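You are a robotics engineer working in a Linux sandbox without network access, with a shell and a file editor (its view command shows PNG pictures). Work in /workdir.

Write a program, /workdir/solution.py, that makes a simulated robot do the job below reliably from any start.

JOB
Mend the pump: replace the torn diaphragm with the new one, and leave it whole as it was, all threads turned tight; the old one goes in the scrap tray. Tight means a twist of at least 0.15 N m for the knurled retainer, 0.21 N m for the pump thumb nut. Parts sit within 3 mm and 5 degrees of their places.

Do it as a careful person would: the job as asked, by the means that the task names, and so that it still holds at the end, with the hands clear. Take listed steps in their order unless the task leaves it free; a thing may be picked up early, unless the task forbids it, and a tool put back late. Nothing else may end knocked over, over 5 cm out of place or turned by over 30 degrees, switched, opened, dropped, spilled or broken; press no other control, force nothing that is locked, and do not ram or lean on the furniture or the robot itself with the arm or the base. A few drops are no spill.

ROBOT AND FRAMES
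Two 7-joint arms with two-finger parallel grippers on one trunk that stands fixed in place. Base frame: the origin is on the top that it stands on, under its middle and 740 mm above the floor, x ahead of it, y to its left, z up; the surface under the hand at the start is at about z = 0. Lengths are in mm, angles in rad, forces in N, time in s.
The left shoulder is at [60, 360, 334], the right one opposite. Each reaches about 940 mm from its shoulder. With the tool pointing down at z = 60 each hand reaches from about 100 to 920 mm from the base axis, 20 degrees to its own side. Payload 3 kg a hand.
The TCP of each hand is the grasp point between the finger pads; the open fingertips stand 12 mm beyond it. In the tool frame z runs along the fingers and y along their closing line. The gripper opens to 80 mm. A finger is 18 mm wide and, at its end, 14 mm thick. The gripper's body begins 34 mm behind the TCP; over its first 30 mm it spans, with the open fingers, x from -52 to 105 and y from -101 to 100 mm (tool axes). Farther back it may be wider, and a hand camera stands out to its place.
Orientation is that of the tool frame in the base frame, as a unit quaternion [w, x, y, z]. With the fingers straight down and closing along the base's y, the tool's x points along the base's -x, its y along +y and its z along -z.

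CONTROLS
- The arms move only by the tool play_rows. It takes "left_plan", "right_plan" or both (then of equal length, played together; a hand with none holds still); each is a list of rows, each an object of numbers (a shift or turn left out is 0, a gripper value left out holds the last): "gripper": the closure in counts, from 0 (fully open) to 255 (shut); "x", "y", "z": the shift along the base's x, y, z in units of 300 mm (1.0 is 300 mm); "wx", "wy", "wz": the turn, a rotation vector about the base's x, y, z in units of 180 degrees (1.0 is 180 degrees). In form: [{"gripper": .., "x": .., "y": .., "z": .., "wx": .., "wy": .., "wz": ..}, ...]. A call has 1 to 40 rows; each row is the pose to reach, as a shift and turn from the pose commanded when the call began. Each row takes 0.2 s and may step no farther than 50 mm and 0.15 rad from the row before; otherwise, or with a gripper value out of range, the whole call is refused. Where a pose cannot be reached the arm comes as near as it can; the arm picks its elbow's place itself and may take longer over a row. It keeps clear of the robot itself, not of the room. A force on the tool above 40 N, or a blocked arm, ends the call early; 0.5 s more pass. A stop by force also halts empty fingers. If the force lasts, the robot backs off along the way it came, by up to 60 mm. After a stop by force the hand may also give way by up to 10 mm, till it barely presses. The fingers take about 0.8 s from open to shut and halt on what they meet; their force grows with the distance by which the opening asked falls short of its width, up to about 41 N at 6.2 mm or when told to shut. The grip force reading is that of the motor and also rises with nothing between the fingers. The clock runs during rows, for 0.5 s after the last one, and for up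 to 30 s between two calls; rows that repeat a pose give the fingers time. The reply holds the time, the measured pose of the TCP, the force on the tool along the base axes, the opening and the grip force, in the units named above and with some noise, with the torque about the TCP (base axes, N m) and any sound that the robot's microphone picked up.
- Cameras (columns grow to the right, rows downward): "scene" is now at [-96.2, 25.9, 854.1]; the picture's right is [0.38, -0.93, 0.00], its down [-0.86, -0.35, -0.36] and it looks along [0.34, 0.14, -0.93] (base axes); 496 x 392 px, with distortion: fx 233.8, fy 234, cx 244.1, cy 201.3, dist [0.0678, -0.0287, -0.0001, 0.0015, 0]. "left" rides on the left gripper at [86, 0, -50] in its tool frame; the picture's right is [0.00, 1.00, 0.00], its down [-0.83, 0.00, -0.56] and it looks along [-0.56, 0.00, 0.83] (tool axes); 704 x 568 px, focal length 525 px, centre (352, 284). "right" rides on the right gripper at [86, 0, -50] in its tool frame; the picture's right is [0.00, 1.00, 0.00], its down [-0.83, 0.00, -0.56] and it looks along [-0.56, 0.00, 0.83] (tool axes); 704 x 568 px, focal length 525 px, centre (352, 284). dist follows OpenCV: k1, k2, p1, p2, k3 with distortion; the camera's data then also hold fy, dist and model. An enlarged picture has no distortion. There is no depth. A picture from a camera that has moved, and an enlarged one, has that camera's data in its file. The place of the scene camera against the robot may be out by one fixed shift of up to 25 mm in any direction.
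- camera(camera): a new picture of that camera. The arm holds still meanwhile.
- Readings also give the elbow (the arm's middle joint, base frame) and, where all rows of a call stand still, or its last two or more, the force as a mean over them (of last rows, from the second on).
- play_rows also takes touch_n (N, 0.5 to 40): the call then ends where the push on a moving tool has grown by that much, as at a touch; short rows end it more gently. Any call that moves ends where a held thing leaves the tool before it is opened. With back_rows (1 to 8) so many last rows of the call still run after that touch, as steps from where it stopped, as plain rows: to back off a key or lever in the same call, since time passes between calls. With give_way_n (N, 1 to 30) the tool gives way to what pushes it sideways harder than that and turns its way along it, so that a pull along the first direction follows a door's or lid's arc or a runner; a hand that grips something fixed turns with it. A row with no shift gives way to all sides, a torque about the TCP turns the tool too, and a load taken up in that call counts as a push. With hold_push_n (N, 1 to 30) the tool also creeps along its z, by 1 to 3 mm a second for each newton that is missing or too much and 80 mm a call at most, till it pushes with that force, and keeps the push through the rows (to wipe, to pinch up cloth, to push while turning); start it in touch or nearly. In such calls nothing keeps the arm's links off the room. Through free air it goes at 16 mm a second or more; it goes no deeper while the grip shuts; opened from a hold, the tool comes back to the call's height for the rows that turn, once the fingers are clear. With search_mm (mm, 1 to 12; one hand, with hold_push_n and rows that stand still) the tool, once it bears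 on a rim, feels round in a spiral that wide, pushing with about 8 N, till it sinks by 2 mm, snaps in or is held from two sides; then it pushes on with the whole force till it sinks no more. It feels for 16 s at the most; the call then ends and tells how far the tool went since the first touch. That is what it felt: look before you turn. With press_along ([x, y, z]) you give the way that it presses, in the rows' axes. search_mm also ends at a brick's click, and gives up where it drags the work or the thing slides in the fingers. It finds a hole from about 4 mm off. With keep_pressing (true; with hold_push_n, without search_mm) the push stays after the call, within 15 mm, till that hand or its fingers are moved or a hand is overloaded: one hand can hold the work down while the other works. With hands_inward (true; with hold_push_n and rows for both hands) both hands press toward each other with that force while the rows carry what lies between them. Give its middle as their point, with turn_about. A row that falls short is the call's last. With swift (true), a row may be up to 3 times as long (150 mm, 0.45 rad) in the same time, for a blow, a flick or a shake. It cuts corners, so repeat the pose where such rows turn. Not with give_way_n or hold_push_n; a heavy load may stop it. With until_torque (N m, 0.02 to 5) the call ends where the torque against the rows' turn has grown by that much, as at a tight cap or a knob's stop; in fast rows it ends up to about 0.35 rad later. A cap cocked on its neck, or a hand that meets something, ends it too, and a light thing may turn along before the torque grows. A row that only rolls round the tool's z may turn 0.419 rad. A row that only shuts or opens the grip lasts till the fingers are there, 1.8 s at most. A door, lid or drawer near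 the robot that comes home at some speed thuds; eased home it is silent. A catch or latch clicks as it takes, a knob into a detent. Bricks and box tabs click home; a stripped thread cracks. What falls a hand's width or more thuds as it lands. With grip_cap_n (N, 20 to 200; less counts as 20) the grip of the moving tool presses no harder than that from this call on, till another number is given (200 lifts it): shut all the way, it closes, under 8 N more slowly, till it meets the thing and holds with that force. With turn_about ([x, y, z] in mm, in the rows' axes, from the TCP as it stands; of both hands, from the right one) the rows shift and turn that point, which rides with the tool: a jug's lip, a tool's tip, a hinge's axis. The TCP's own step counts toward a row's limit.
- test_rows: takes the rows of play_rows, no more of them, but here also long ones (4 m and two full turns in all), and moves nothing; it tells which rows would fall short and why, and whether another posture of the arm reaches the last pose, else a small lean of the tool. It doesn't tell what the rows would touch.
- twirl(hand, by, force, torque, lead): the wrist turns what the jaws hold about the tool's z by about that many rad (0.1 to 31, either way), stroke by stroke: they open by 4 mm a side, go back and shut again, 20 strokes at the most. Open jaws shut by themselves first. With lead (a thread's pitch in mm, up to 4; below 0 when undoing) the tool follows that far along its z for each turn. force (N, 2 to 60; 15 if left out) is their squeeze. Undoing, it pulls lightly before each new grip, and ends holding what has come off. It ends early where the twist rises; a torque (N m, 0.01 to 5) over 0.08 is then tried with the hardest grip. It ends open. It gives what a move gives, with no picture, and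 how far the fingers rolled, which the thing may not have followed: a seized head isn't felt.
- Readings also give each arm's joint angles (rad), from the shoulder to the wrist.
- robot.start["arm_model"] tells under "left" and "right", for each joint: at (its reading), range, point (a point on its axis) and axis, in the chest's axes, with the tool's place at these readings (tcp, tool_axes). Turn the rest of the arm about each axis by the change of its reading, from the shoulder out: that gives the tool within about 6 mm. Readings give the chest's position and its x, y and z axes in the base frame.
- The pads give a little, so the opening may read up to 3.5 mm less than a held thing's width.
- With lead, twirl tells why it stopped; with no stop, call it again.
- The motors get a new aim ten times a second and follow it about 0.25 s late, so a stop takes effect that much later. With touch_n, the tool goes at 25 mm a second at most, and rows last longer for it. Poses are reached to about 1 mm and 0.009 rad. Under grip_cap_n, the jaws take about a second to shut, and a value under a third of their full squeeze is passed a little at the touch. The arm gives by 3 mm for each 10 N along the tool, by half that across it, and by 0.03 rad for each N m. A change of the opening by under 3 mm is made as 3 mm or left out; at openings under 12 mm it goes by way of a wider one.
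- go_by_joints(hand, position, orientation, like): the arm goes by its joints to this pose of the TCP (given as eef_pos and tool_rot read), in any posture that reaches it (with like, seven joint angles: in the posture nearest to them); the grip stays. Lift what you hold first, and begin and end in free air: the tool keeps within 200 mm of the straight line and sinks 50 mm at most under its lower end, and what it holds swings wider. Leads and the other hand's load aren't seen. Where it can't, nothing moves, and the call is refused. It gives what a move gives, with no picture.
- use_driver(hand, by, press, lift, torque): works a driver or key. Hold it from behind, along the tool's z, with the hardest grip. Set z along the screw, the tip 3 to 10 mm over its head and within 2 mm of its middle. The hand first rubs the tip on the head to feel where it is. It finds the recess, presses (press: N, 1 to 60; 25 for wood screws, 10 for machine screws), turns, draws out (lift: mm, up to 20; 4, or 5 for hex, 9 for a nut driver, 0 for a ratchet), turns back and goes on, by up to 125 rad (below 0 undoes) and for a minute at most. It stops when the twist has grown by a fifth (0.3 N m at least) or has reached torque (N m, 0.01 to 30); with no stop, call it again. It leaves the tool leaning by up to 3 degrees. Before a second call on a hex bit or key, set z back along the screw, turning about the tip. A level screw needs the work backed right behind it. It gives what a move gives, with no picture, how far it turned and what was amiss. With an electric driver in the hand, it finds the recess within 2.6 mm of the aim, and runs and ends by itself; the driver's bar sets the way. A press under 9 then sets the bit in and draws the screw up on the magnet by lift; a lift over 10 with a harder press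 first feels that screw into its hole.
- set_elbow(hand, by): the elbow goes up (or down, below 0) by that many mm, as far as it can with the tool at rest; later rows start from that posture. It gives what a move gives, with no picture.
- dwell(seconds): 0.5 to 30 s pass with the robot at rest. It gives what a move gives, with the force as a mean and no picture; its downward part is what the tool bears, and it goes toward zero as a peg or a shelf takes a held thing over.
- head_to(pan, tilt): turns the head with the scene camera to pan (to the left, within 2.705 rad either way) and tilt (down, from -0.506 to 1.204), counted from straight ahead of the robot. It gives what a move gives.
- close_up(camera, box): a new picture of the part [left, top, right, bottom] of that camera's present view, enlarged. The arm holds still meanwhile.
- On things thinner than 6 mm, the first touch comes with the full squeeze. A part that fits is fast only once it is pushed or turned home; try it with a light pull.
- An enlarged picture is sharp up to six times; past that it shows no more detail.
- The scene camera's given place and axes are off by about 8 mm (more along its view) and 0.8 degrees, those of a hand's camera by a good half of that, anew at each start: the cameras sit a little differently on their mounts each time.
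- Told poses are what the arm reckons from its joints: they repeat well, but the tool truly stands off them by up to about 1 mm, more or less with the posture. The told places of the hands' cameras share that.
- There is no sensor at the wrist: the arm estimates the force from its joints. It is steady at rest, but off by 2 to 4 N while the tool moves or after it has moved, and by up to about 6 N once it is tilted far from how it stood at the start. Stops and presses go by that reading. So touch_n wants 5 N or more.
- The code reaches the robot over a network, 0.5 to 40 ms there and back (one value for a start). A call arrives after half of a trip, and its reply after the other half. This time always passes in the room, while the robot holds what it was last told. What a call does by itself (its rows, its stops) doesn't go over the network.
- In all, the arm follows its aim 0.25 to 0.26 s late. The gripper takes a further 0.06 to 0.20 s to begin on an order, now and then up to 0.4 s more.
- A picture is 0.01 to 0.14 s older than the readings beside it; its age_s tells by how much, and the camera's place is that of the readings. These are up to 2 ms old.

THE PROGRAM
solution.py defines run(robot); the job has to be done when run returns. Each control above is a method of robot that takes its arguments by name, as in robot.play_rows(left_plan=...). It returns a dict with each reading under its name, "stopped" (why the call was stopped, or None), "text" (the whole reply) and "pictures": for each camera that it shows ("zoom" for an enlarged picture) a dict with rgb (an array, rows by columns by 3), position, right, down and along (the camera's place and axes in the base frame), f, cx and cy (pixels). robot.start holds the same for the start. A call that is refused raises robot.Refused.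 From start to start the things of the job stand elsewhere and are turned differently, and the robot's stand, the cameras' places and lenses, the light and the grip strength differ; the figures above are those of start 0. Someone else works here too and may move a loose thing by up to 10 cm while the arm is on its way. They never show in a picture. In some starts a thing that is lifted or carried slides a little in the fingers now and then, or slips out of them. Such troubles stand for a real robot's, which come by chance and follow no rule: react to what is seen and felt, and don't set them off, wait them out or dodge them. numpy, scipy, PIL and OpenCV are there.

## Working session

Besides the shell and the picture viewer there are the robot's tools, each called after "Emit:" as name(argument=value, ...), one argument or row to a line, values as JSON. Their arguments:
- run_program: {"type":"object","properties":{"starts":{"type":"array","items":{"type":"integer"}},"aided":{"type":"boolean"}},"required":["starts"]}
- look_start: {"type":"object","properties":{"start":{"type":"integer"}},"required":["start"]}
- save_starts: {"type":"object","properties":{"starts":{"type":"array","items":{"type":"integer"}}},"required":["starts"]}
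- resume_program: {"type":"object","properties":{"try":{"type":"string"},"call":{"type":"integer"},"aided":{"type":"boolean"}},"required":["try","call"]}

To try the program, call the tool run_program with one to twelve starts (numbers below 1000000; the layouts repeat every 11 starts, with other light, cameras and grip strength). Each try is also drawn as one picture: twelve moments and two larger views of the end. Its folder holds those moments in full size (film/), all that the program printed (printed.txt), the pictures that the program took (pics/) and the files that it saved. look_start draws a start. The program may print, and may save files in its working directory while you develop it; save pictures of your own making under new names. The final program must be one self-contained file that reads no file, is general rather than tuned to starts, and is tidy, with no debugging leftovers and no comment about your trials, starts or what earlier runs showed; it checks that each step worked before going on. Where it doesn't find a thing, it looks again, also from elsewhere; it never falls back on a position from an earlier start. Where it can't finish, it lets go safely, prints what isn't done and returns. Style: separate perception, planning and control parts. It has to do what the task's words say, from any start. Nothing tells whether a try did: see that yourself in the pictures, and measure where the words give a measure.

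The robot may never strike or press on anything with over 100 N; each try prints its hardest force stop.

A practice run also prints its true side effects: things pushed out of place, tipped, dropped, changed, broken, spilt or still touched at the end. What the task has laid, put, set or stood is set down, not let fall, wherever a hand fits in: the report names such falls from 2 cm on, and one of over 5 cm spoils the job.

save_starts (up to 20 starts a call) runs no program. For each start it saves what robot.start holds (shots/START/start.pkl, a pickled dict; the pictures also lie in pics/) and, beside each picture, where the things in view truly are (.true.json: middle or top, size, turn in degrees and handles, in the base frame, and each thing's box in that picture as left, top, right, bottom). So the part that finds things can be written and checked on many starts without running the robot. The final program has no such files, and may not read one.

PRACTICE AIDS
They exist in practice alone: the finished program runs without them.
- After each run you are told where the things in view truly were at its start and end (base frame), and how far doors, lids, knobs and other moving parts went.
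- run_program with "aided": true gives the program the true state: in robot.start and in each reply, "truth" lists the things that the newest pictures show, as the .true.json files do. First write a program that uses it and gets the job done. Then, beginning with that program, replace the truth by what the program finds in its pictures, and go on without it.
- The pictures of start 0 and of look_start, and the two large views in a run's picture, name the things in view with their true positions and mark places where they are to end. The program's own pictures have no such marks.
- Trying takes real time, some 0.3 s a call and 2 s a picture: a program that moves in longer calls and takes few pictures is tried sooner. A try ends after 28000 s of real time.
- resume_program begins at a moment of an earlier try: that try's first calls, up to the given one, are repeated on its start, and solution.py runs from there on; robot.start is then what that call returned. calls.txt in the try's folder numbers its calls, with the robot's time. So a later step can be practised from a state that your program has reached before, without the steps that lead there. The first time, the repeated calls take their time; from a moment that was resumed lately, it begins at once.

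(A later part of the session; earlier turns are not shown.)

```bash
cd /workdir; cat src/d_plan.py src/e_control.py
```

```text
# --------------------------------------------------------------------------------------------
# Planning
# --------------------------------------------------------------------------------------------

BASES = {"left": np.array([60.0, 360.0]), "right": np.array([60.0, -360.0])}
TRAVEL = 185.0      # a hand at this height, and what it holds, passes over the pump
OVERHEAD = 335.0    # and at this one over everything
HOVER = 80.0        # from so far above, the camera looks straight at what is then gripped
PLAY = 14.0         # how much wider than a part the fingers open
WHEELING_LAG = 2.5  # by so much the pump falls short of a run
MAST_CLEARANCE = 85.0
ROBOT_ZONE = 170.0  # behind this x stand only the arms and the mast, which the robot itself avoids


def hand_points(opening):
    """Points on the outside of a hand: fingers, body, box and camera, wrist."""
    fingers = [(x, side * (opening / 2 + y), z) for x in (-9, 9) for side in (1, -1)
               for y, z in ((0, -FINGERTIP), (14, -FINGERTIP), (20, 10))]
    body = [(x, y, 34) for x in (-22, 22) for y in np.linspace(-101, 101, 9)]
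    mounted = [(x, y, 45) for x in (-52, 70, 105) for y in (-25, 25)]
    wrist = [lifted(circle(52, corners=8), z) for z in (150, 240, 320)]
    return np.vstack([fingers, body, mounted] + wrist)


def carry_all(poses, points):
    poses = np.asarray(poses)
    return np.einsum("nij,mj->nmi", poses[:, :3, :3], points) + poses[:, None, :3, 3]


def shortfall(have, want):
    return np.maximum(0.0, np.subtract(want, have)) ** 2


def crowding(floor, things, points):
    """For each set of points, a cost for coming near unknown ground or the things."""
    cost = shortfall(np.where(points[..., 0] > ROBOT_ZONE, floor.gaps(points), np.inf).min(-1), 20)
    for thing in things:
        gap = thing.shape.gaps(carry(inverse(thing.pose), points)).min(-1)
        cost = cost + 4 * shortfall(gap, 10) + 200 * shortfall(gap, 4)
    return cost


def hovering(grip, height=HOVER):
    return grip @ frame((0, 0, height))


def grip_on_pump(pump, part):
    seat = pump.seat_of(part)
    return at_height(seat, max(part.lowest, seat[2, 3] + part.grip))


def looking_at(place, reach, yaw=np.pi, lean=0.595):
    """The hand's pose that aims its camera at a place; at the usual lean, from straight above."""
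    camera = np.array([86.0, 0.0, 50.0]) - reach * np.array([0.561, 0.0, 0.828])
    return level(place, 0, yaw) @ frame(rotation=(0, -lean, 0)) @ frame(-camera)


def plan_lookouts(floor, place):
    """Poses from which to look for a thing: aimed at a place, then round about it."""
    poses = [looking_at(place + offset, 445, yaw, lean)
             for offset in ((0, 0), (80, 80), (80, -80), (-80, 0))
             for yaw, lean in ((np.pi, 0.595), (-1.8, 0.45), (np.pi, 0.0), (1.2, 0.2))]
    return [pose for pose in poses if floor.gaps(carry(pose, hand_points(80))).min() > 10]


def beside_base(base, azimuth, radius, z, lean=0.0):
    """A hand's pose by its bearing and distance from a base, with the camera on the far side."""
    return level(base + radius * heading(azimuth), z, azimuth) @ frame(rotation=(0, lean, 0))


def plan_close_grip(base, part):
    """For a part close by a base: poses from which to see it, and the one in which to grip it."""
    azimuth, radius = bearing(place_of(part.pose) - base), distance(place_of(part.pose), base)
    lean, z = np.clip((230 - radius) / 400, 0, 0.2), part.pose[2, 3]
    outlook = beside_base(base, azimuth, radius + 55, 75, lean / 2)
    views = [turned(outlook, 0.4), turned(outlook, -0.4),
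             beside_base(base, azimuth, radius + 15, 52, lean)]
    return views, beside_base(base, azimuth, radius, max(z + 5, FINGERTIP + 0.6 + 5 * lean), lean)


def wheeled(pose, turn, run):
    """Where the pump stands after a turn about its tail and a run along its length."""
    return turned(pose @ frame(Pump.TAIL), turn) @ frame((run, 0, 0) - Pump.TAIL)


def wheeling_path(pose, moves, turn_step=0.05, run_step=10.0):
    """The pump's poses along some moves, each of them a turn or a run."""
    path = [pose]
    for turn, run in moves:
        count = int(np.ceil(max(abs(turn) / turn_step, abs(run) / run_step)))
        path += [wheeled(path[-1], turn * k / count, run * k / count) for k in range(1, count + 1)]
    return path


def plan_way_out(floor, tray, home):
    """Moves that bring the pump to where the right hand has room to turn on its nuts."""
    outline = Shape([Solid(Pump.BASE, 0, 6)]).points[::8]
    swing = lifted(circle(108, corners=24), TRAVEL)

    def cost_of_place(turn, run):
        pose = wheeled(home, turn, run)
        nuts = carry(pose, [(STUD_X, 0, 0), (-STUD_X, 0, 0)])
        return (shortfall(np.linalg.norm(nuts[:, :2] - BASES["left"], axis=1).min(), 252)
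                + shortfall(np.linalg.norm(nuts, axis=1).min(), 238)
                + 1e4 * shortfall(-abs(wrapped(yaw_of(pose) + 1.35)), -0.5)
                + 0.1 * crowding(floor, [], (nuts[:, None] + swing).reshape(-1, 3))
                + 10 * abs(turn) + 0.1 * run + 30 * bool(turn or run))

    def cost_of_way(turn, run):
        path = wheeling_path(home, [(turn, 0), (0, run)], 0.15, 25.0)
        hands = carry_all(path, carry(Pump.MOTOR_GRIP, hand_points(80)))
        return np.max(crowding(floor, [tray], carry_all(path, outline)) + crowding(floor, [tray], hands))

    places = sorted((cost_of_place(turn, run), turn, run)
                    for turn in 0.05 * np.arange(-30, 31) for run in range(0, 300, 6))
    least, moves = np.inf, []
    for cost, turn, run in places:
        if cost >= least:
            break
        cost += cost_of_way(turn, run)
        if cost < least:
            least, moves = cost, [move for move in ((turn, 0), (0, run)) if any(move)]
    return moves


def plan_way_back(pose, home):
    """Moves that bring the pump to its home: aim it, run it, turn it straight."""
    way = carry(inverse(pose), carry(home, Pump.TAIL))[:2] - Pump.TAIL[:2]
    aim = wrapped(bearing(way), period=np.pi) if abs(way[1]) > 1.0 else 0.0
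    if abs(aim) > 0.3 and np.linalg.norm(way) < 20:
        return [(0, 5.0)] + plan_way_back(wheeled(pose, 0, 5.0), home)
    run = way @ heading(aim)
    return [(aim, 0), (0, run + np.clip(run, -WHEELING_LAG, WHEELING_LAG)),
            (wrapped(yaw_of(home) - yaw_of(pose) - aim), 0)]


def plan_spot(floor, things, part, shape):
    """A pose on the table with room for a shape, and for the hand that lays the part there."""
    spots = np.array([level((x, y), 0, yaw) for x in range(280, 700, 8) for y in range(-230, 0, 10)
                      for yaw in (-1.57, -1.87, -1.27)
                      if 345 < distance((x, y), BASES["right"]) < 700])
    hand = hand_points(part.width + PLAY) + (0, 0, max(part.grip, FINGERTIP))
    body = np.vstack([shape.points[::10], shape.face[::2] * (0.7, 0.3, 0)]) * (1, 1, 0)
    cost = crowding(floor, things, carry_all(spots, np.vstack([hand, body])))
    return spots[np.argmin(cost + 0.5 * spots[:, 0, 3] + 20 * np.abs(spots[:, 0, 0]))]


def rank_poses(floor, things, base, poses, opening, liking):
    """A hand's poses in the order to try them: first those with room, not too near the robot."""
    wrists = carry_all(poses, np.array([(0.0, 0.0, 210.0)]))[:, 0, :2]
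    hands = carry_all(poses, hand_points(opening))
    rolls = [wrapped(yaw_of(pose) - bearing(place_of(pose) - base) - np.sign(base[1]) * 2.35) for pose in poses]
    cramped = (shortfall(np.linalg.norm(wrists - base, axis=1), 310) + 500 * shortfall(2.0, np.abs(rolls))
               + shortfall(np.linalg.norm(hands[..., :2], axis=2).min(1), MAST_CLEARANCE))
    return [poses[index] for index in np.argsort(liking + cramped + crowding(floor, things, hands))]


def free_turns(part):
    return np.zeros(1) if part.period else wrapped(np.arange(0, 2 * np.pi, np.pi / 8))


def plan_grips(floor, things, base, part):
    """The hand's poses in which to grip a part that lies about."""
    choices = [(turn, lean) for turn in free_turns(part) for lean in (0, -0.15, 0.15, -0.3, 0.3, -0.45)]
    lowest = FINGERTIP + 0.6 - part.pose[2, 3]
    poses = [part.pose @ level((0, 0), max(part.grip, lowest + 5 * abs(lean)), turn)
             @ frame(rotation=(0, lean, 0)) for turn, lean in choices]
    liking = [20 * abs(turn) + 500 * abs(lean) + 100 * bool(lean) for turn, lean in choices]
    return rank_poses(floor, things, base, poses, part.width + PLAY, liking)


def plan_layings(floor, things, base, part, pose, hold):
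    """The hand's poses that lay a held part at a pose; a round one may be turned."""
    poses = [turned(pose, turn) @ inverse(hold) for turn in free_turns(part)]
    return rank_poses(floor, things, base, poses, part.width + PLAY, 20 * np.abs(free_turns(part)))


def plan_scrapping(floor, things, base, tray, hold):
    """The hand's poses that lay a held diaphragm in the tray, leaning where the arm needs it."""
    outward = bearing(place_of(tray.pose) - base)
    place = place_of(tray.pose) + 12 * heading(outward)
    choices = [(turn, lean) for turn in np.linspace(-1.6, 1.6, 9) for lean in (0, 0.12, 0.24, 0.36)]
    poses = []
    for turn, lean in choices:
        pose = level(place, 0, outward + np.pi + turn) @ frame(rotation=(0, -lean, 0))
        fingers, body = np.split(carry(pose, hand_points(60))[:, 2], [12])
        rim = carry(pose @ hold, lifted(circle(26), 0))[:, 2]
        poses.append(raised(pose, max(TRAY_FLOOR + 2.5 - min(fingers.min(), rim.min()),
                                      tray.shape.top + 3 - body.min())))
    liking = [20 * abs(turn) + 300 * lean for turn, lean in choices]
    return rank_poses(floor, things, base, poses, 60, liking)


def plan_routes(floor, path_through, start, goal):
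    """Ways for a hand from one pose to another, as lists of poses, the best first."""
    if distance(place_of(start), place_of(goal)) < 15 and start[2, 3] > goal[2, 3] - 15 \
            and np.linalg.norm(turn_between(start, goal)) < 0.2:
        return [[goal]]
    up, over = (at_height(pose, max(pose[2, 3], TRAVEL)) for pose in (start, goal))
    high_up, high_over = (at_height(pose, max(pose[2, 3], OVERHEAD)) for pose in (start, goal))
    corners = [level((x, y), TRAVEL, yaw) for x in (240, 290) for y in (-140, -90, -40, 40)
               for yaw in (yaw_of(start), yaw_of(goal))]
    ways = [[], [high_up], [high_over], [high_up, high_over]]
    ways += [[corner] for corner in corners]
    ways += [[corner, at_height(corner, OVERHEAD)] for corner in corners if goal[2, 3] > 300]
    ways += [[at_height(corner, OVERHEAD), corner] for corner in corners if start[2, 3] > 300]
    hand = hand_points(80)

    def cost(way):
        path = np.array(path_through([up] + way + [over], 30.0, 0.3))
        path = path[path[:, 2, 3] > TRAVEL - 1]
        length = np.linalg.norm(np.diff(path[:, :3, 3], axis=0), axis=1).sum()
        return length + 2 * crowding(floor, [], carry_all(path, hand)).max()

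    return [[up] + way + [over, goal] for way in sorted(ways, key=cost)]


# --------------------------------------------------------------------------------------------
# Control
# --------------------------------------------------------------------------------------------

class Arm:
    """An arm with its hand and camera.

    `pose` is the hand's pose as measured, `aim` as commanded; `hold` is the pose of the `held`
    part in the hand's frame.
    """
    TOOL = frame(rotation=(np.pi, 0, 0))
    SQUEEZE = 8.0
    MIDDLE_ROLL = -0.785
    STRETCHED = np.array([-0.9, -0.25, 0, 2.77, 0, 0.62, 0])
    FOLDED = np.array([-1.45, 0.2, 0.7, 2.63, 2.72, -0.38, 0.5])

    def __init__(self, robot, side):
        self.robot, self.side, self.base = robot, side, BASES[side]
        self.model, self.chest = robot.start["arm_model"][side], robot.start["chest position"]
        self.eye = Eye()
        self.held = self.hold = None
        self.folding = 0.0
        self._read(robot.start)
        self.aim = self.pose

    def _read(self, reply):
        tool = Rotation.from_quat(np.roll(reply[f"{self.side}_tool_rot"], -1))
        self.pose = frame(reply[f"{self.side}_eef_pos"], tool.as_rotvec()) @ self.TOOL
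        self.opening = reply[f"{self.side}_opening"]
        self.twist = reply[f"{self.side}_torque"][2]
        _, _, self.swivel, _, _, _, self.roll = reply[f"{self.side}_joint angles"]

    def _order(self, control, **arguments):
        """Call a control that moves the arm; gives why it ended early, or None."""
        try:
            reply = control(**arguments)
        except self.robot.Refused as refusal:
            raise Trouble(f"the robot refused: {refusal}") from refusal
        self._read(reply)
        return reply["stopped"] or ("out of reach" if "out of reach" in reply["text"] else None)

    def _rows(self, steps):
        rows, row, turn = [], {}, np.zeros(3)
        for step in steps:
            if np.isscalar(step):
                row = dict(row, gripper=float(np.clip(255 * (1 - step / 80), 0, 255)))
            else:
                shift, turn = step[:3, 3] - self.aim[:3, 3], turn_between(self.aim, step, near=turn)
                row = dict(zip(("x", "y", "z", "wx", "wy", "wz"),
                               np.r_[shift / 300, turn / np.pi].tolist()))
            rows.append(row)
        return {f"{self.side}_plan": rows}

    def _check_hold(self):
        if self.held and self.opening < self.held.width - self.SQUEEZE / 2:
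            part, self.held = self.held, None
            part.pose = level(place_of(self.pose), 0, yaw_of(self.pose @ self.hold))
            raise Trouble(f"the {part.name} slipped out of the fingers")

    def look(self):
        picture = self.robot.camera(camera=self.side)["pictures"][self.side]
        return View(picture, self.eye, self.pose, self.opening)

    def play(self, steps, **options):
        """Play steps, each a pose or an opening; tells whether a stop asked for ended them."""
        end = ([self.aim] + [step for step in steps if not np.isscalar(step)])[-1]
        stop = self._order(self.robot.play_rows, **self._rows(steps), **options)
        if stop:
            end = at_height(end, self.pose[2, 3]) if "row's line" in stop else self.pose
        self.aim = end
        self._check_hold()
        if stop and "asked" not in stop:
            raise Trouble(f"the {self.side} arm did not get there: {stop}")
        return bool(stop)

    def path_through(self, poses, step=45.0, turn_step=0.14):
        """Small steps from the aim on through some poses, turning the way that the wrist can."""
        sign = 1 if self.side == "right" else -1
        path, start, spare = [], self.aim, sign * (self.roll - self.MIDDLE_ROLL)
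        for end in poses:
            spare += wrapped(bearing(place_of(end) - self.base) - bearing(place_of(start) - self.base))
            turn = wrapped(yaw_of(end) - yaw_of(start), spare)
            spare -= turn
            shift, lean = end[:3, 3] - start[:3, 3], lean_of(start)
            tip = lean_of(end) - lean
            stride = step if end[2, 3] > TRAVEL - 1 else min(step, 20.0)
            count = int(np.ceil(max(np.linalg.norm(shift) / stride, 1e-6,
                                    (abs(turn) + np.linalg.norm(tip)) / turn_step)))
            path += [frame(start[:3, 3] + k * shift, (0, 0, yaw_of(start) + k * turn))
                     @ frame(rotation=lean + k * tip) for k in np.arange(1, count + 1) / count]
            start = end
        return path

    def reaches(self, poses):
        rows = self._rows(self.path_through(poses, 120.0, 0.6))
        try:
            return "every row is in reach" in self.robot.test_rows(**rows)["text"]
        except self.robot.Refused:
            return False

    def move(self, poses, step=45.0):
        path = self.path_through(poses, step) + [poses[-1]]
        for first in range(0, len(path), 21):
            self.play(path[first:first + 21])

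    def settle(self):
        """In free air, take a share of what is between aim and pose for an error of the aim."""
        self.aim = shifted(self.aim, 0.25 * (self.pose[:3, 3] - self.aim[:3, 3]))

    def _yields(self, by):
        """Push down or pull up lightly; tells whether the hand went along."""
        start = self.pose[2, 3]
        self.play([at_height(self.aim, start + by)])
        return (self.pose[2, 3] - start) / by > 0.5

    def pulls_free(self):
        return self._yields(3.0)

    def lower(self, height, touch=7.0):
        """Go down gently, to a height at the most; tells whether something bears the hand."""
        while self.aim[2, 3] > height + 0.01:
            path = self.path_through([at_height(self.aim, height)], 2.0)
            if self.play(path[:40], touch_n=touch) and not self._yields(-2.0):
                return True
        return self.pose[2, 3] - self.aim[2, 3] > 1.5

    def rub(self, radius):
        """Move in a small circle, so that a part that bears on a pin's tip finds its way on."""
        centre = self.aim
        self.play([shifted(centre, (x, y, 0)) for x, y in circle(radius, corners=8)]
                  + [shifted(centre, (radius, 0, 0)), centre])

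    def descend(self, grip, gently=30.0):
        """Bring the open fingers down round a thing, feeling the last part of the way."""
        self.move([raised(grip, gently)])
        if self.lower(grip[2, 3], touch=9.0) and self.pose[2, 3] > grip[2, 3] + 1.5:
            raise Trouble("the fingers met something on their way down")

    def expect_width(self, width):
        if abs(self.opening - width) > 2.5:
            raise Trouble(f"the fingers shut to {self.opening:.0f} mm, not {width:.0f} mm")

    def grasp(self, width):
        self.play([width - self.SQUEEZE])
        self.expect_width(width)

    def take(self, part):
        """Note that the fingers hold a part; they have drawn it to the middle between them."""
        hold = inverse(self.pose) @ part.pose
        hold[1, 3] = 0.0
        lean = lean_of(inverse(hold))[1] if tilt_of(hold) > 0.04 else 0.0
        self.held, self.hold = part, frame(hold[:3, 3], (0, -lean, 0))

    def release(self, opening):
        self.held = None
        self.play([at_height(self.aim, self.pose[2, 3]), opening])

    def raise_elbow(self, by):
        self._order(self.robot.set_elbow, hand=self.side, by=by)

    def straighten(self):
        """Bring back an elbow that has wandered to one side."""
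        if not self.held and 0.35 < abs(self.swivel) < 1.5:
            self.raise_elbow(150)

    def pose_at(self, joints):
        """The hand's pose at some joint angles."""
        model, pose = self.model, frame(self.chest)
        for point, axis, angle in zip(model["point"], model["axis"], joints - model["at"]):
            pose = pose @ frame(point, np.multiply(axis, angle)) @ frame(np.negative(point))
        axes = Rotation.from_matrix(np.transpose(model["tool_axes"]))
        return pose @ frame(model["tcp"], axes.as_rotvec()) @ self.TOOL

    def fold(self, shares):
        """Go by shares of the way to a posture with the wrist turned over, for things close by."""
        for self.folding in shares:
            joints = self.STRETCHED + self.folding * (self.FOLDED - self.STRETCHED)
            tool = self.pose_at(joints) @ self.TOOL
            turn = np.roll(Rotation.from_matrix(tool[:3, :3]).as_quat(), 1)
            stop = self._order(self.robot.go_by_joints, hand=self.side, like=joints.tolist(),
                               position=tool[:3, 3].tolist(), orientation=turn.tolist())
            self.aim = self.pose
            self._check_hold()
            if stop:
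                raise Trouble(f"the {self.side} arm did not change its posture: {stop}")


class Spanner:
    """Turns a part on its thread, stroke by stroke, with the hand of an arm."""

    def __init__(self, arm, part, seat):
        self.arm, self.part, self.thread, self.seat = arm, part, part.thread, seat

    def _grip(self, turn):
        """The hand's pose on the part as it now stands, turned from where doing up begins."""
        rise = self.thread.pitch * np.clip(self.thread.length - self.thread.turns, 0, self.thread.length)
        height = max(self.part.lowest, self.seat[2, 3] + rise + self.part.grip)
        return at_height(turned(self.seat, turn), height)

    def _roll(self, start, by, lead=True, step=0.38):
        count = int(np.ceil(abs(by) / step + 1e-6))
        rise = lead * self.thread.pitch / (2 * np.pi)
        return [raised(turned(start, turn), rise * turn) for turn in by * np.arange(1, count + 1) / count]

    def _reach_round(self, grip):
        """Steps that let go of the part and bring the open fingers to another grip."""
        arm = self.arm
        turn = wrapped(yaw_of(grip) - yaw_of(arm.aim))
        start = turned(grip, -turn)
        return ([at_height(arm.aim, arm.pose[2, 3]), self.part.width + 10, start]
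                + self._roll(start, turn, lead=False) + [grip])

    def _follow(self, stroke):
        """Correct the seat by how the arm has given way in a stroke; the pump may creep."""
        x, y, _ = carry(inverse(self.arm.aim), self.arm.pose[:3, 3])
        error = self.arm.aim[:3, :2] @ ((x - y * np.sin(stroke)) / (1 - np.cos(stroke)), y)
        self.seat = shifted(self.seat, 0.4 * error)

    def undo(self):
        """Unscrew the part; the hand ends holding it, just off the thread."""
        arm, thread, width = self.arm, self.thread, self.part.width
        while thread.turns > -4:
            grip = self._grip(-thread.sweep)
            arm.play(self._reach_round(grip) + [width - arm.SQUEEZE] + self._roll(grip, thread.sweep))
            arm.expect_width(width)
            self._follow(thread.sweep)
            thread.turns -= thread.sweep / (2 * np.pi)
            if thread.turns < 1.2 and arm.pulls_free():
                thread.turns = 0.0
                return
        thread.turns = 0.0
        raise Trouble(f"the {self.part.name} does not come off")

    def start(self, entry):
        """Set the held part on the tip of its thread and turn it; tells whether it has taken."""
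        arm, thread = self.arm, self.thread
        arm.move([raised(entry, 12)])
        deepest = entry[2, 3] - 7
        if not arm.lower(deepest):
            raise Trouble(f"the {self.part.name} did not meet its thread")
        arm.rub(1.3)
        arm.lower(deepest)
        arm.play(self._roll(arm.aim, -thread.sweep))
        if arm.pulls_free():
            arm.move([raised(arm.aim, 9)])
            return False
        thread.turns = thread.sweep / (2 * np.pi)
        return True

    def do_up(self):
        """Screw the part down and tighten it."""
        arm, thread = self.arm, self.thread
        while thread.turns < thread.length + 4:
            grip = self._grip(0)
            arm.play(self._reach_round(grip) + [self.part.width - arm.SQUEEZE])
            arm.expect_width(self.part.width)
            step = 0.38 if thread.turns < thread.length - 1.3 else 0.15
            resists = arm.play(self._roll(grip, -thread.sweep, step=step), until_torque=0.3)
            self._follow(-thread.sweep)
            thread.turns += wrapped(yaw_of(grip) - yaw_of(arm.pose), thread.sweep / 2) / (2 * np.pi)
            if (resists or thread.turns > thread.length + 1.5) and self.tighten():
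                if thread.turns < thread.length - 1.5:
                    raise Trouble(f"the {self.part.name} jams on its thread")
                thread.turns = thread.length
                return
        thread.turns = thread.length
        raise Trouble(f"the {self.part.name} does not get tight")

    def tighten(self):
        """Twist the part in small steps; tells whether it stood more than the twist asked.

        The twist is read as what falls away when the fingers open.
        """
        arm, needed = self.arm, self.thread.torque
        arm.play(self._reach_round(self._grip(-self.thread.sweep / 2)))
        for _ in range(3):
            rest = arm.twist
            arm.play([0.0])
            arm.expect_width(self.part.width)
            for _ in range(10):
                arm.play([turned(arm.aim, -0.015)])
                if arm.twist - rest > needed + 0.15:
                    break
            loaded = arm.twist
            arm.play([self.part.width + 10])
            if loaded - arm.twist >= needed + 0.08:
                return True
        return False


def slip_on(arm, entry):
    """Lower the held part over the tips of its pins; tells whether it went."""
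    arm.move([raised(entry, 12)])
    if arm.lower(entry[2, 3] - 4):
        arm.rub(1.0)
        if arm.lower(entry[2, 3] - 4):
            arm.move([raised(entry, 14)])
            return False
    return True


def wheel_pump(arm, pump, moves):
    """Lift the pump's end by the motor, which the fingers hold, and move it like a barrow."""
    path = wheeling_path(pump.pose, moves)
    hands = [raised(pose @ Pump.MOTOR_GRIP, 12) for pose in path]
    try:
        arm.move(hands[:1], 4.0)
        arm.move(hands[1:])
        arm.expect_width(Pump.MOTOR_WIDTH)
    finally:
        arm.move([at_height(arm.aim, Pump.MOTOR_GRIP[2, 3])], 4.0)
        arm.release(80)
        pump.pose = at_height(arm.aim @ inverse(Pump.MOTOR_GRIP), 0)
```

```bash
cd /workdir; cat src/f_job.py; cat /tmp/t.py; cat dev/off.py
```

```text
# --------------------------------------------------------------------------------------------
# The job
#
# The pump stands too near the left arm's base for a hand to work on it, so the right hand wheels
# it out first and puts it back at the end.  Only the left hand reaches the spares board.
# --------------------------------------------------------------------------------------------

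def persist(action, recovery=None, attempts=8):
    """Do something; after trouble, set things right and do it again."""
    for attempt in range(attempts):
        try:
            if attempt and recovery:
                recovery()
            return action()
        except Trouble as trouble:
            print(f"Trouble: {trouble}.")
    raise Lost("that went wrong too often")


class Job:
    RESTS = {"left": level((330, 610), 380, -2.54), "right": level((400, -430), 330, np.pi)}
    SURVEYS = [level((470, -130), 400, np.pi), looking_at((300, -120), 490), looking_at((250, 170), 490)]
    PUMP_AREA, TRAY_AREA = level((180, 220), 0, -1.57), level((160, -110))
    BOARD_AREA, BOARD_LOOKOUT = level((200, 490), SPARE_HEIGHT), level((330, 610), 330, 0.79)
    BOARD_LEVELS = (SPARE_HEIGHT, BOARD_TOP, 0)
    HUB, CROSSING = (225, 45), level((400, 250), 340, np.pi)
    HAND_OVER = ring(48, 4, 0, 25)

    def __init__(self, robot):
        self.left, self.right = Arm(robot, "left"), Arm(robot, "right")
        self.nuts = [make_nut(x) for x in (STUD_X, -STUD_X)]
        self.covers = self.nuts + make_plates() + [make_retainer()]
        self.torn = make_diaphragm("torn diaphragm", BROWN, self.nuts[0])
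        self.spare = make_diaphragm("new diaphragm", GREY, self.nuts[0])
        self.pump, self.tray = Pump(self.covers + [self.torn]), make_tray()
        self.floor = Floor([], [])
        self.lying, self.obstacles, self.surveys = [], [], []
        self.home = self.home_view = None
        self.wheeled = False

    def steps(self):
        """What there is to do, in order."""
        def moving(verb, part, deliver):
            return f"{verb} the {part.name}", partial(self.transfer, self.right, part, deliver)

        return ([("bring the pump within reach", self.bring_out)]
                + [moving("take off", part, self.park) for part in self.covers]
                + [moving("scrap", self.torn, self.scrap), ("fetch the new diaphragm", self.fetch)]
                + [moving("fit", part, self.fit) for part in [self.spare] + self.covers[::-1]]
                + [(f"check the twist of the {nut.name}", partial(self.retighten, nut))
                   for nut in self.nuts[::-1]]
                + [("put the pump back in its place", self.bring_home)])

    # Getting about and looking

    def things(self, besides=None):
        """What is known to stand on the table, without what is at a given pose."""
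        return [thing for thing in [self.pump, self.tray] + self.lying + self.obstacles
                if besides is None or distance(place_of(thing.pose), place_of(besides)) > 15]

    def travel(self, arm, goal, then=(), tries=8):
        """Go to a pose from which the hand also reaches some further ones."""
        arm.straighten()
        for route in plan_routes(self.floor, arm.path_through, arm.aim, goal)[:tries]:
            if arm.reaches(route + list(then)):
                arm.move(route)
                arm.straighten()
                return arm.settle()
        raise Unreachable(f"the {arm.side} arm has no way to {np.round(goal[:3, 3])}")

    def approach(self, arm, poses, height=HOVER):
        """Go to hover over the first of some poses that is in reach; gives that pose."""
        for pose in poses[:24]:
            with suppress(Unreachable):
                self.travel(arm, hovering(pose, height), [pose], tries=8 if len(poses) == 1 else 3)
                return pose
        raise Trouble(f"the {arm.side} arm does not reach {np.round(poses[0][:3, 3])}")

    def view_from(self, arm, pose):
        self.travel(arm, pose)
        return arm.look()

    def lookouts(self, arm, place):
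        for pose in plan_lookouts(self.floor, place):
            with suppress(Unreachable):
                yield self.view_from(arm, pose)

    def find(self, arm, thing, guesses, radius, views=(), finder=seek):
        """Find a thing in some views, else in new ones; gives the view that shows it."""
        for view in chain(views, self.lookouts(arm, place_of(guesses[0]))):
            sighting = best_of(finder(view, thing, guess, radius) for guess in guesses)
            if sighting:
                thing.pose = sighting.pose
                return view
        raise Lost(f"the {thing.name} is nowhere to be seen")

    def expect(self, view, thing, radius=12.0, heights=()):
        """Renew the pose of a thing that should be about where it was."""
        guesses = [at_height(thing.pose, z) for z in heights] or [thing.pose]
        sighting = best_of(seek_near(view, thing, guess, radius) for guess in guesses)
        if not sighting:
            raise Trouble(f"the {thing.name} is not as expected")
        thing.pose = sighting.pose

    def measure(self, arm, thing, views):
        """Learn from several views just where a thing is, and how the camera sits."""
        sightings = list(filter(None, (seek_near(view, thing, thing.pose, 25) for view in views)))
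        if len(sightings) >= 3:
            mount, error = arm.eye.mount, arm.eye.error
            pose = calibrate(sightings, thing, thing.pose[2, 3])
            if all(confirm(sighting.match.view, thing, pose) for sighting in sightings):
                thing.pose = pose
                return
            arm.eye.mount, arm.eye.error = mount, error
        raise Trouble(f"the views of the {thing.name} do not agree")

    def withdraw(self, arm):
        """Bring a hand up into free air; it keeps a part that it carries."""
        if not arm.held and arm.opening < 60:
            arm.release(arm.opening + PLAY + arm.SQUEEZE)
        if arm.folding:
            arm.move([at_height(arm.aim, max(arm.aim[2, 3], 45))], 5.0)
            if arm.folding == 1:
                arm.move([arm.pose_at(arm.FOLDED)], 35.0)
            arm.fold([share for share in (0.8, 0.6, 0.4, 0.2) if share < arm.folding] + [0.0])
        elif arm.aim[2, 3] < TRAVEL:
            arm.move([at_height(arm.aim, TRAVEL)], 15.0)

    def rest(self, arm):
        self.withdraw(arm)
        if arm is self.left and arm.aim[1, 3] < self.CROSSING[1, 3]:
            self.travel(arm, self.CROSSING)
        self.travel(arm, self.RESTS[arm.side])

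    # Moving the pump

    def map_floor(self):
        self.floor = Floor(self.surveys, [(self.pump.shape, self.home), (self.tray.shape, self.tray.pose)])

    def survey(self):
        arm = self.right
        self.surveys = [self.view_from(arm, pose) for pose in self.SURVEYS]
        arm.eye.learn_table(self.surveys)
        view = self.find(arm, self.pump, [self.PUMP_AREA], 160, self.surveys[:0:-1], first_sight)
        if not self.wheeled:
            self.home, self.home_view = self.pump.pose, view
        self.find(arm, self.tray, [self.TRAY_AREA], 120, self.surveys[1:])
        self.map_floor()

    def wheel(self, moves):
        arm, grip = self.right, self.pump.pose @ Pump.MOTOR_GRIP
        hub, over = level(self.HUB, TRAVEL, yaw_of(grip)), at_height(grip, TRAVEL - 10)
        self.travel(arm, hub)
        for _ in range(3):
            if arm.reaches([over, grip]):
                break
            arm.raise_elbow(-60)
        arm.play([80.0])
        arm.move([over])
        arm.descend(grip, 48)
        arm.grasp(Pump.MOTOR_WIDTH)
        self.wheeled = True
        wheel_pump(arm, self.pump, moves)
        arm.move([at_height(arm.aim, TRAVEL - 10), turned(hub, yaw_of(arm.aim) - yaw_of(hub))])

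    def bring_out(self):
        def attempt():
            self.survey()
            moves = plan_way_out(self.floor, self.tray, self.pump.pose)
            if moves:
                self.wheel(moves)
            above = at_height(self.pump.pose, 230)
            self.measure(self.right, self.pump,
                         [self.view_from(self.right, turned(above, turn)) for turn in (1.2, 0, -1.2)])

        persist(partial(self.rest, self.left))
        persist(attempt, partial(self.withdraw, self.right))
        home = seek_near(self.home_view, self.pump, self.home, 20)
        tray = seek_near(self.surveys[1], self.tray, self.tray.pose, 20)
        self.home = home.pose if home else self.home
        self.tray.pose = tray.pose if tray else self.tray.pose
        self.map_floor()
        self.home_view, self.surveys = None, []

    def bring_home(self):
        def attempt():
            for tolerance in (2.0, 2.5, 5.0, 12.0):
                self.find(arm, pump, [pump.pose], 120, [self.view_from(arm, self.SURVEYS[-1])])
                error = inverse(self.home) @ pump.pose
                if max(np.linalg.norm(place_of(error)), 60 * abs(yaw_of(error))) < tolerance:
                    return
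                self.wheel(plan_way_back(pump.pose, self.home))
            raise Trouble("the pump is not back in its place")

        arm, pump = self.right, self.pump
        persist(attempt, partial(self.withdraw, arm), attempts=3)

    # Moving parts

    def transfer(self, arm, part, deliver):
        def attempt():
            if part in self.pump.parts:
                self.take_off(part)
            elif arm is self.left and distance(place_of(part.pose), arm.base) < 330:
                self.pick_up_close(arm, part)
            else:
                self.pick_up(arm, part)
            deliver(arm, part)

        persist(attempt, partial(self.recover, arm, part))

    def recover(self, arm, part):
        """End with empty fingers, knowing where the part, the pump and the tray are."""
        self.withdraw(arm)
        held = arm.held
        if held:
            self.park(arm, part)
        if arm is self.right:
            self.review_pump(part)
            if part is self.torn:
                self.find(arm, self.tray, [self.tray.pose], 120)
        if not held and part not in self.pump.parts:
            self.locate(arm, part)

    def review_pump(self, part):
        """Find the pump anew, and see whether a part is on it."""
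        arm, pump = self.right, self.pump
        view = self.view_from(arm, hovering(grip_on_pump(pump, part)))
        others = pump.without(part)
        sighting = best_of(seek_near(view, Pump(parts), pump.pose) for parts in (others, others + [part]))
        if not sighting:
            self.find(arm, pump, [pump.pose], 130)
            raise Trouble("the pump has been moved")
        pump.pose = sighting.pose
        if on_pump(view, pump, part, seated=False):
            self.drop_from_table(part)
            pump.assemble(others + [part])
        elif part in pump.parts:
            part.pose = at_height(pump.seat_of(part), 0)
            pump.assemble(others)

    def locate(self, arm, part):
        """Find a part that lies about somewhere near where it last was."""
        self.drop_from_table(part)
        alike = [place_of(other.pose) for other in self.lying if other.thread and part.thread]
        heights = (0, 16) if arm is self.right else self.BOARD_LEVELS
        self.find(arm, part, [at_height(part.pose, z) for z in heights], 130,
                  finder=partial(seek, avoid=alike))
        place = place_of(part.pose)
        if place[1] < BASES["left"][1]:
            part.pose = at_height(part.pose, TRAY_FLOOR if self.tray.height_at(place)
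                                  else max(thing.height_at(place) for thing in self.things()))
        self.lying.append(part)

    def drop_from_table(self, part):
        self.lying = [thing for thing in self.lying if thing is not part]

    def take_off(self, part):
        arm, pump = self.right, self.pump
        self.approach(arm, [grip_on_pump(pump, part)])
        arm.play([part.width + PLAY])
        view = arm.look()
        self.expect(view, pump)
        if not on_pump(view, pump, part, seated=False):
            raise Trouble(f"the {part.name} is not on the pump")
        arm.descend(grip_on_pump(pump, part))
        part.pose = pump.seat_of(part)
        if part.thread:
            Spanner(arm, part, part.pose).undo()
            part.pose = raised(arm.pose, -part.grip)
        else:
            arm.grasp(part.width)
        arm.take(part)
        pump.assemble(pump.without(part))
        self.withdraw(arm)

    def pick_up(self, arm, part):
        grip = self.approach(arm, plan_grips(self.floor, self.things(part.pose), arm.base, part))
        grip = inverse(part.pose) @ grip
        arm.play([part.width + PLAY])
        self.expect(arm.look(), part)
        self.lift(arm, part, part.pose @ grip, 30)

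    def pick_up_close(self, arm, part):
        entry = arm.pose_at(arm.STRETCHED)
        arm.play([80.0])
        self.travel(arm, entry)
        arm.fold((0.5, 1.0))
        views = [arm.look()]
        for pose in plan_close_grip(arm.base, part)[0]:
            arm.move([pose])
            views.append(arm.look())
        if arm.eye.error > 2:
            self.measure(arm, part, views)
        else:
            self.expect(views[-1], part, 30, self.BOARD_LEVELS)
        self.lift(arm, part, plan_close_grip(arm.base, part)[1], 18)

    def lift(self, arm, part, grip, gently):
        arm.descend(grip, gently)
        arm.grasp(part.width)
        arm.take(part)
        self.drop_from_table(part)
        self.withdraw(arm)

    def lay(self, arm, part, pose, resting):
        """Lower a part to where it rests at this height with the hand at this pose, and let go."""
        arm.move([raised(pose, 14)])
        if not arm.lower(pose[2, 3] - resting - 4):
            raise Trouble(f"nothing bears the {part.name}")
        early = arm.pose[2, 3] - pose[2, 3]
        if early > 11:
            self.obstacles.append(Thing("something", part.shape, part.colour, 0, pose @ arm.hold))
            part.stand = None
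            raise Trouble(f"something is in the way of the {part.name}")
        part.pose = level(place_of(arm.pose @ arm.hold), resting if early > -2.5 else 0,
                          yaw_of(arm.pose @ arm.hold))
        arm.release(part.width + PLAY)

    def park(self, arm, part):
        if part.stand in self.lying:
            spot = raised(part.stand.pose, part.stand.shape.top)
        else:
            stand, things = self.spare.stand, self.things()
            if stand in self.lying:
                things.append(Thing("hand-over", self.HAND_OVER, GREY, 0, stand.pose))
            spot = plan_spot(self.floor, things, part, self.HAND_OVER if part is stand else part.shape)
        if arm is self.left and arm.aim[1, 3] > self.CROSSING[1, 3]:
            self.travel(arm, self.CROSSING)
        poses = plan_layings(self.floor, self.things(spot), arm.base, part, spot, arm.hold)
        pose = self.approach(arm, poses)
        self.lay(arm, part, pose, spot[2, 3])
        self.lying.append(part)
        arm.move([raised(arm.aim, 25), hovering(pose)])
        self.expect(arm.look(), part)
        if arm is self.left:
            part.pose = turned(part.pose, yaw_of(spot) - yaw_of(part.pose))

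    def scrap(self, arm, part):
        poses = plan_scrapping(self.floor, self.things(self.tray.pose), arm.base, self.tray, arm.hold)
        pose = inverse(self.tray.pose) @ self.approach(arm, poses, 2 * HOVER)
        lookout = arm.aim
        self.expect(arm.look(), self.tray)
        pose = self.tray.pose @ pose
        arm.move([raised(pose, 50), raised(pose, 14)])
        arm.lower(pose[2, 3])
        part.pose = at_height(level(place_of(arm.pose @ arm.hold)), TRAY_FLOOR)
        arm.release(part.width + PLAY)
        arm.move([raised(pose, 50), lookout])
        view = arm.look()
        self.expect(view, self.tray)
        self.expect(view, part, 25)
        if not self.tray.height_at(place_of(part.pose)):
            raise Trouble(f"the {part.name} is not in the tray")

    def fetch(self):
        arm = self.left
        persist(partial(self.rest, self.right))
        view = persist(partial(self.view_from, arm, self.BOARD_LOOKOUT))
        arm.eye.learn_table([view])
        self.find(arm, self.spare, [self.BOARD_AREA], 150, [view], first_sight)
        self.transfer(arm, self.spare, self.park)
        persist(partial(self.rest, arm))

    # Putting the pump together

    def fit(self, arm, part):
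        pump, seat = self.pump, self.pump.seat_of(part)

        def entry(offset):
            return shifted(at_height(seat, part.pin), (*offset, 0)) @ inverse(arm.hold)

        for offset in np.vstack([(0, 0), circle(1.4, corners=6)[[0, 3, 1, 4, 2, 5]]]):
            if tilt_of(arm.hold) > 0.1:
                raise Trouble(f"the {part.name} is held askew")
            self.travel(arm, raised(entry(offset), 14))
            if part.period:
                self.see_hold(arm)
            if Spanner(arm, part, seat).start(entry(offset)) if part.thread else slip_on(arm, entry(offset)):
                break
        else:
            raise Trouble(f"the {part.name} does not go on")
        if part.thread:
            arm.held = None
            pump.assemble(pump.parts + [part])
            Spanner(arm, part, seat).do_up()
        else:
            self.push_home(arm, part, seat)
            pump.assemble(pump.parts + [part])
        self.inspect(part)

    def see_hold(self, arm):
        hold = in_hand(arm.look(), arm.held, arm.hold)
        if hold is None or tilt_of(hold) > 0.1:
            raise Trouble(f"the {arm.held.name} has shifted in the fingers")
        arm.hold = hold

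    def push_home(self, arm, part, seat):
        """Slide a part that is over its pins down to its seat, and let go."""
        arm.move([at_height(seat @ inverse(arm.hold), arm.aim[2, 3])])
        for _ in range(3):
            goal = (seat @ inverse(arm.hold))[2, 3]
            if not arm.lower(goal - 5, touch=12.0):
                raise Trouble(f"nothing bears the {part.name}")
            if part.period:
                self.see_hold(arm)
            short = (arm.pose @ arm.hold)[2, 3] - seat[2, 3]
            if short < (2.0 if part.period else 8.0):
                part.pose = seat
                return arm.release(part.width + PLAY)
            arm.rub(0.8)
        raise Trouble(f"the {part.name} sticks on its way down")

    def inspect(self, part):
        arm = self.right
        arm.move([raised(arm.aim, 30), hovering(grip_on_pump(self.pump, part))])
        view = arm.look()
        self.expect(view, self.pump)
        if not on_pump(view, self.pump, part, seated=True):
            raise Trouble(f"the {part.name} does not sit in its place")

    def retighten(self, nut):
        def attempt():
            self.withdraw(arm)
            self.approach(arm, [grip_on_pump(pump, nut)])
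            self.expect(arm.look(), pump)
            arm.descend(grip_on_pump(pump, nut))
            spanner = Spanner(arm, nut, pump.seat_of(nut))
            if not spanner.tighten():
                spanner.do_up()
            self.inspect(nut)

        arm, pump = self.right, self.pump
        persist(attempt, partial(self.review_pump, nut), attempts=3)

    def finish(self):
        """Lay down what is still held, and bring both hands clear."""
        for arm in (self.left, self.right):
            with suppress(Trouble, Lost):
                self.withdraw(arm)
                if arm.held:
                    self.park(arm, arm.held)
            with suppress(Trouble, Lost):
                self.rest(arm)


def run(robot):
    job = Job(robot)
    steps = job.steps()
    for index, (_, step) in enumerate(steps):
        try:
            step()
        except Lost as reason:
            print(f"Giving up: {reason}.  Not done: {'; '.join(name for name, _ in steps[index:])}.")
            break
    else:
        print("The pump is mended.")
    job.finish()
exec(open('/workdir/dev/off.py').read())
import re
def views(run,t0,t1,eye,op=80):
    L=open('/workdir/runs/%s/log.txt'%run).read().split('\n')
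    return [load(pic(run,int(re.search(r'#(\d+)',l)[1])),eye,op) for l in L if re.search(r'#\d+ camera',l) and t0<float(l.split()[0])<t1]
nuts,plates,ret,torn,new,pump,tray=kit()
for run,t0,t1,part,T in [('026_start21',163,200,nuts[0],(283,-89,14)),('027_start29',162,200,nuts[0],(334,-80,9)),('027_start28',260,290,nuts[0],(294,-105,12)),('027_start24',160,200,nuts[0],(539,-276,15)),('027_start27',160,200,nuts[0],(226,27,22)),('027_start25',488,530,plates[3],(308,-122,17)),('027_start23',816,900,torn,(217,101,90)),('027_start32',740,790,ret,(372,-62,14))]:
    job=ck(run,1); vs=[v for v in views(run,t0,t1,job.right.eye,20) if v.shows(v.project(np.array([T],float)))[0]][:3]
    part.pose=level(T,0,-1.57); pump.pose=job.pump.pose; pump.assemble([] if part is torn else plates)
    t=time.time(); s=seek_fallen(vs,part,np.array(T)+(7,-9,0),[pump])
    print(run,part.name,len(vs),T,carry(s.pose,(0,0,part.shape.top/2)),'tilt %.0f'%np.degrees(tilt_of(s.pose)),'%.2f'%s.support,'%.1fs'%(time.time()-t))
import pickle, glob, sys, json, time, os
for f in ('a_geom','b_parts','c_percept','d_plan'):
    if os.path.exists('/workdir/src/%s.py'%f): exec(open('/workdir/src/%s.py'%f).read())
np.set_printoptions(suppress=True,precision=2,linewidth=200)
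CAM=np.eye(4); CAM[:3,:3]=np.c_[[0,-1,0],[-0.8277,0,0.5611],[-0.5611,0,-0.8277]]; CAM[:3,3]=[86,0,50]
def load(f,eye,opening=80):
    p,r=pickle.load(open(f,'rb')) if f.endswith('.pkl') else (dict(json.load(open(f[:-4]+'.json')),rgb=cv2.imread(f)[:,:,::-1]),{})
    told=np.eye(4); told[:3,:3]=np.c_[p['right'],p['down'],p['along']]; told[:3,3]=p['position']
    h=told@inverse(CAM); h=frame(h[:3,3],turn_between(np.eye(4),h))
    v=View(p,eye,h,opening); v.truth={t['name']:t for t in r.get('truth',[])}; return v
def tp(t): return level(t['centre'],t['foot_top_z'][0],np.radians(t['yaw']))
def draw(v,shape,pose,m=None,scale=1,crop=None):
    im=np.ascontiguousarray(v.rgb[:,:,::-1]).astype(np.uint8); im[v.open==0]//=2
    im=cv2.resize(im,None,fx=scale,fy=scale,interpolation=cv2.INTER_CUBIC)
    px=v.project(carry(pose,shape.points[v.visible(shape,pose,shape.points)]))
    for p in px: cv2.circle(im,tuple(((p+.5)*scale*16-8).astype(int).tolist()),18,(0,0,255),-1,cv2.LINE_AA,4)
    if m is not None and len(m.points):
        ok=np.abs(m.errors(pose))<max(1,.25*v.pixels_per_mm(carry(pose,(0,0,shape.top))))
        for p in v.project(carry(pose,m.points[ok])): cv2.circle(im,tuple(((p+.5)*scale*16-8).astype(int).tolist()),20,(0,255,0),-1,cv2.LINE_AA,4)
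    return np.ascontiguousarray(im[::-1,::-1])
def sheet(ims,cols,out='/tmp/a.png',sc=1):
    ims=[cv2.resize(i,None,fx=sc,fy=sc,interpolation=cv2.INTER_AREA) for i in ims]
    h=max(i.shape[0] for i in ims); w=max(i.shape[1] for i in ims); W=np.zeros((h*((len(ims)+cols-1)//cols),w*cols,3),np.uint8)
    for k,i in enumerate(ims): W[k//cols*h:k//cols*h+i.shape[0],k%cols*w:k%cols*w+i.shape[1]]=i
    cv2.imwrite(out,W)
def ps(p): return 'None' if p is None else '%s yaw %.2f rp %s'%(p[:3,3],np.degrees(yaw_of(p)),np.degrees(p[2,:2]))
def ss(s): return 'None' if s is None else ps(s.pose)+' sup %.2f n %d'%(s.support,sum(m.expected for m in s.matches))
def kit():
    nuts=[make_nut(44),make_nut(-44)]; plates=make_plates(); ret=make_retainer(); torn=make_diaphragm('torn',BROWN,nuts[0]); new=make_diaphragm('new',GREY,nuts[0])
    return nuts,plates,ret,torn,new,Pump(nuts+plates+[ret,torn]),make_tray()
def pics(run):
    return sorted(glob.glob('/workdir/runs/%s/pics/*_right.png'%run)+glob.glob('/workdir/runs/%s/pics/*_left.png'%run),key=lambda f:int(os.path.basename(f).split('_')[0]))
def pic(run,call):
    import re
    calls=[int(re.search(r'#(\d+)',l).group(1)) for l in open('/workdir/runs/%s/log.txt'%run) if re.search(r'#\d+ camera',l)]
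    fs=[f for f in pics(run) if not os.path.basename(f).startswith('000')]
    return fs[len(fs)-len(calls)+calls.index(call)]
def ck(run,step):
    import io,zlib
    for f in ('e_control','f_job'): exec(open('/workdir/src/%s.py'%f).read(),globals())
    class U(pickle.Unpickler):
        def persistent_load(s,p): return None if p=='robot' else globals()[p]
    job=U(io.BytesIO(zlib.decompress(open(glob.glob('/workdir/runs/%s/ck%02d_*'%(run,step))[0],'rb').read()))).load(); job.floor.map=job.floor.map.astype(np.float32); return job
```

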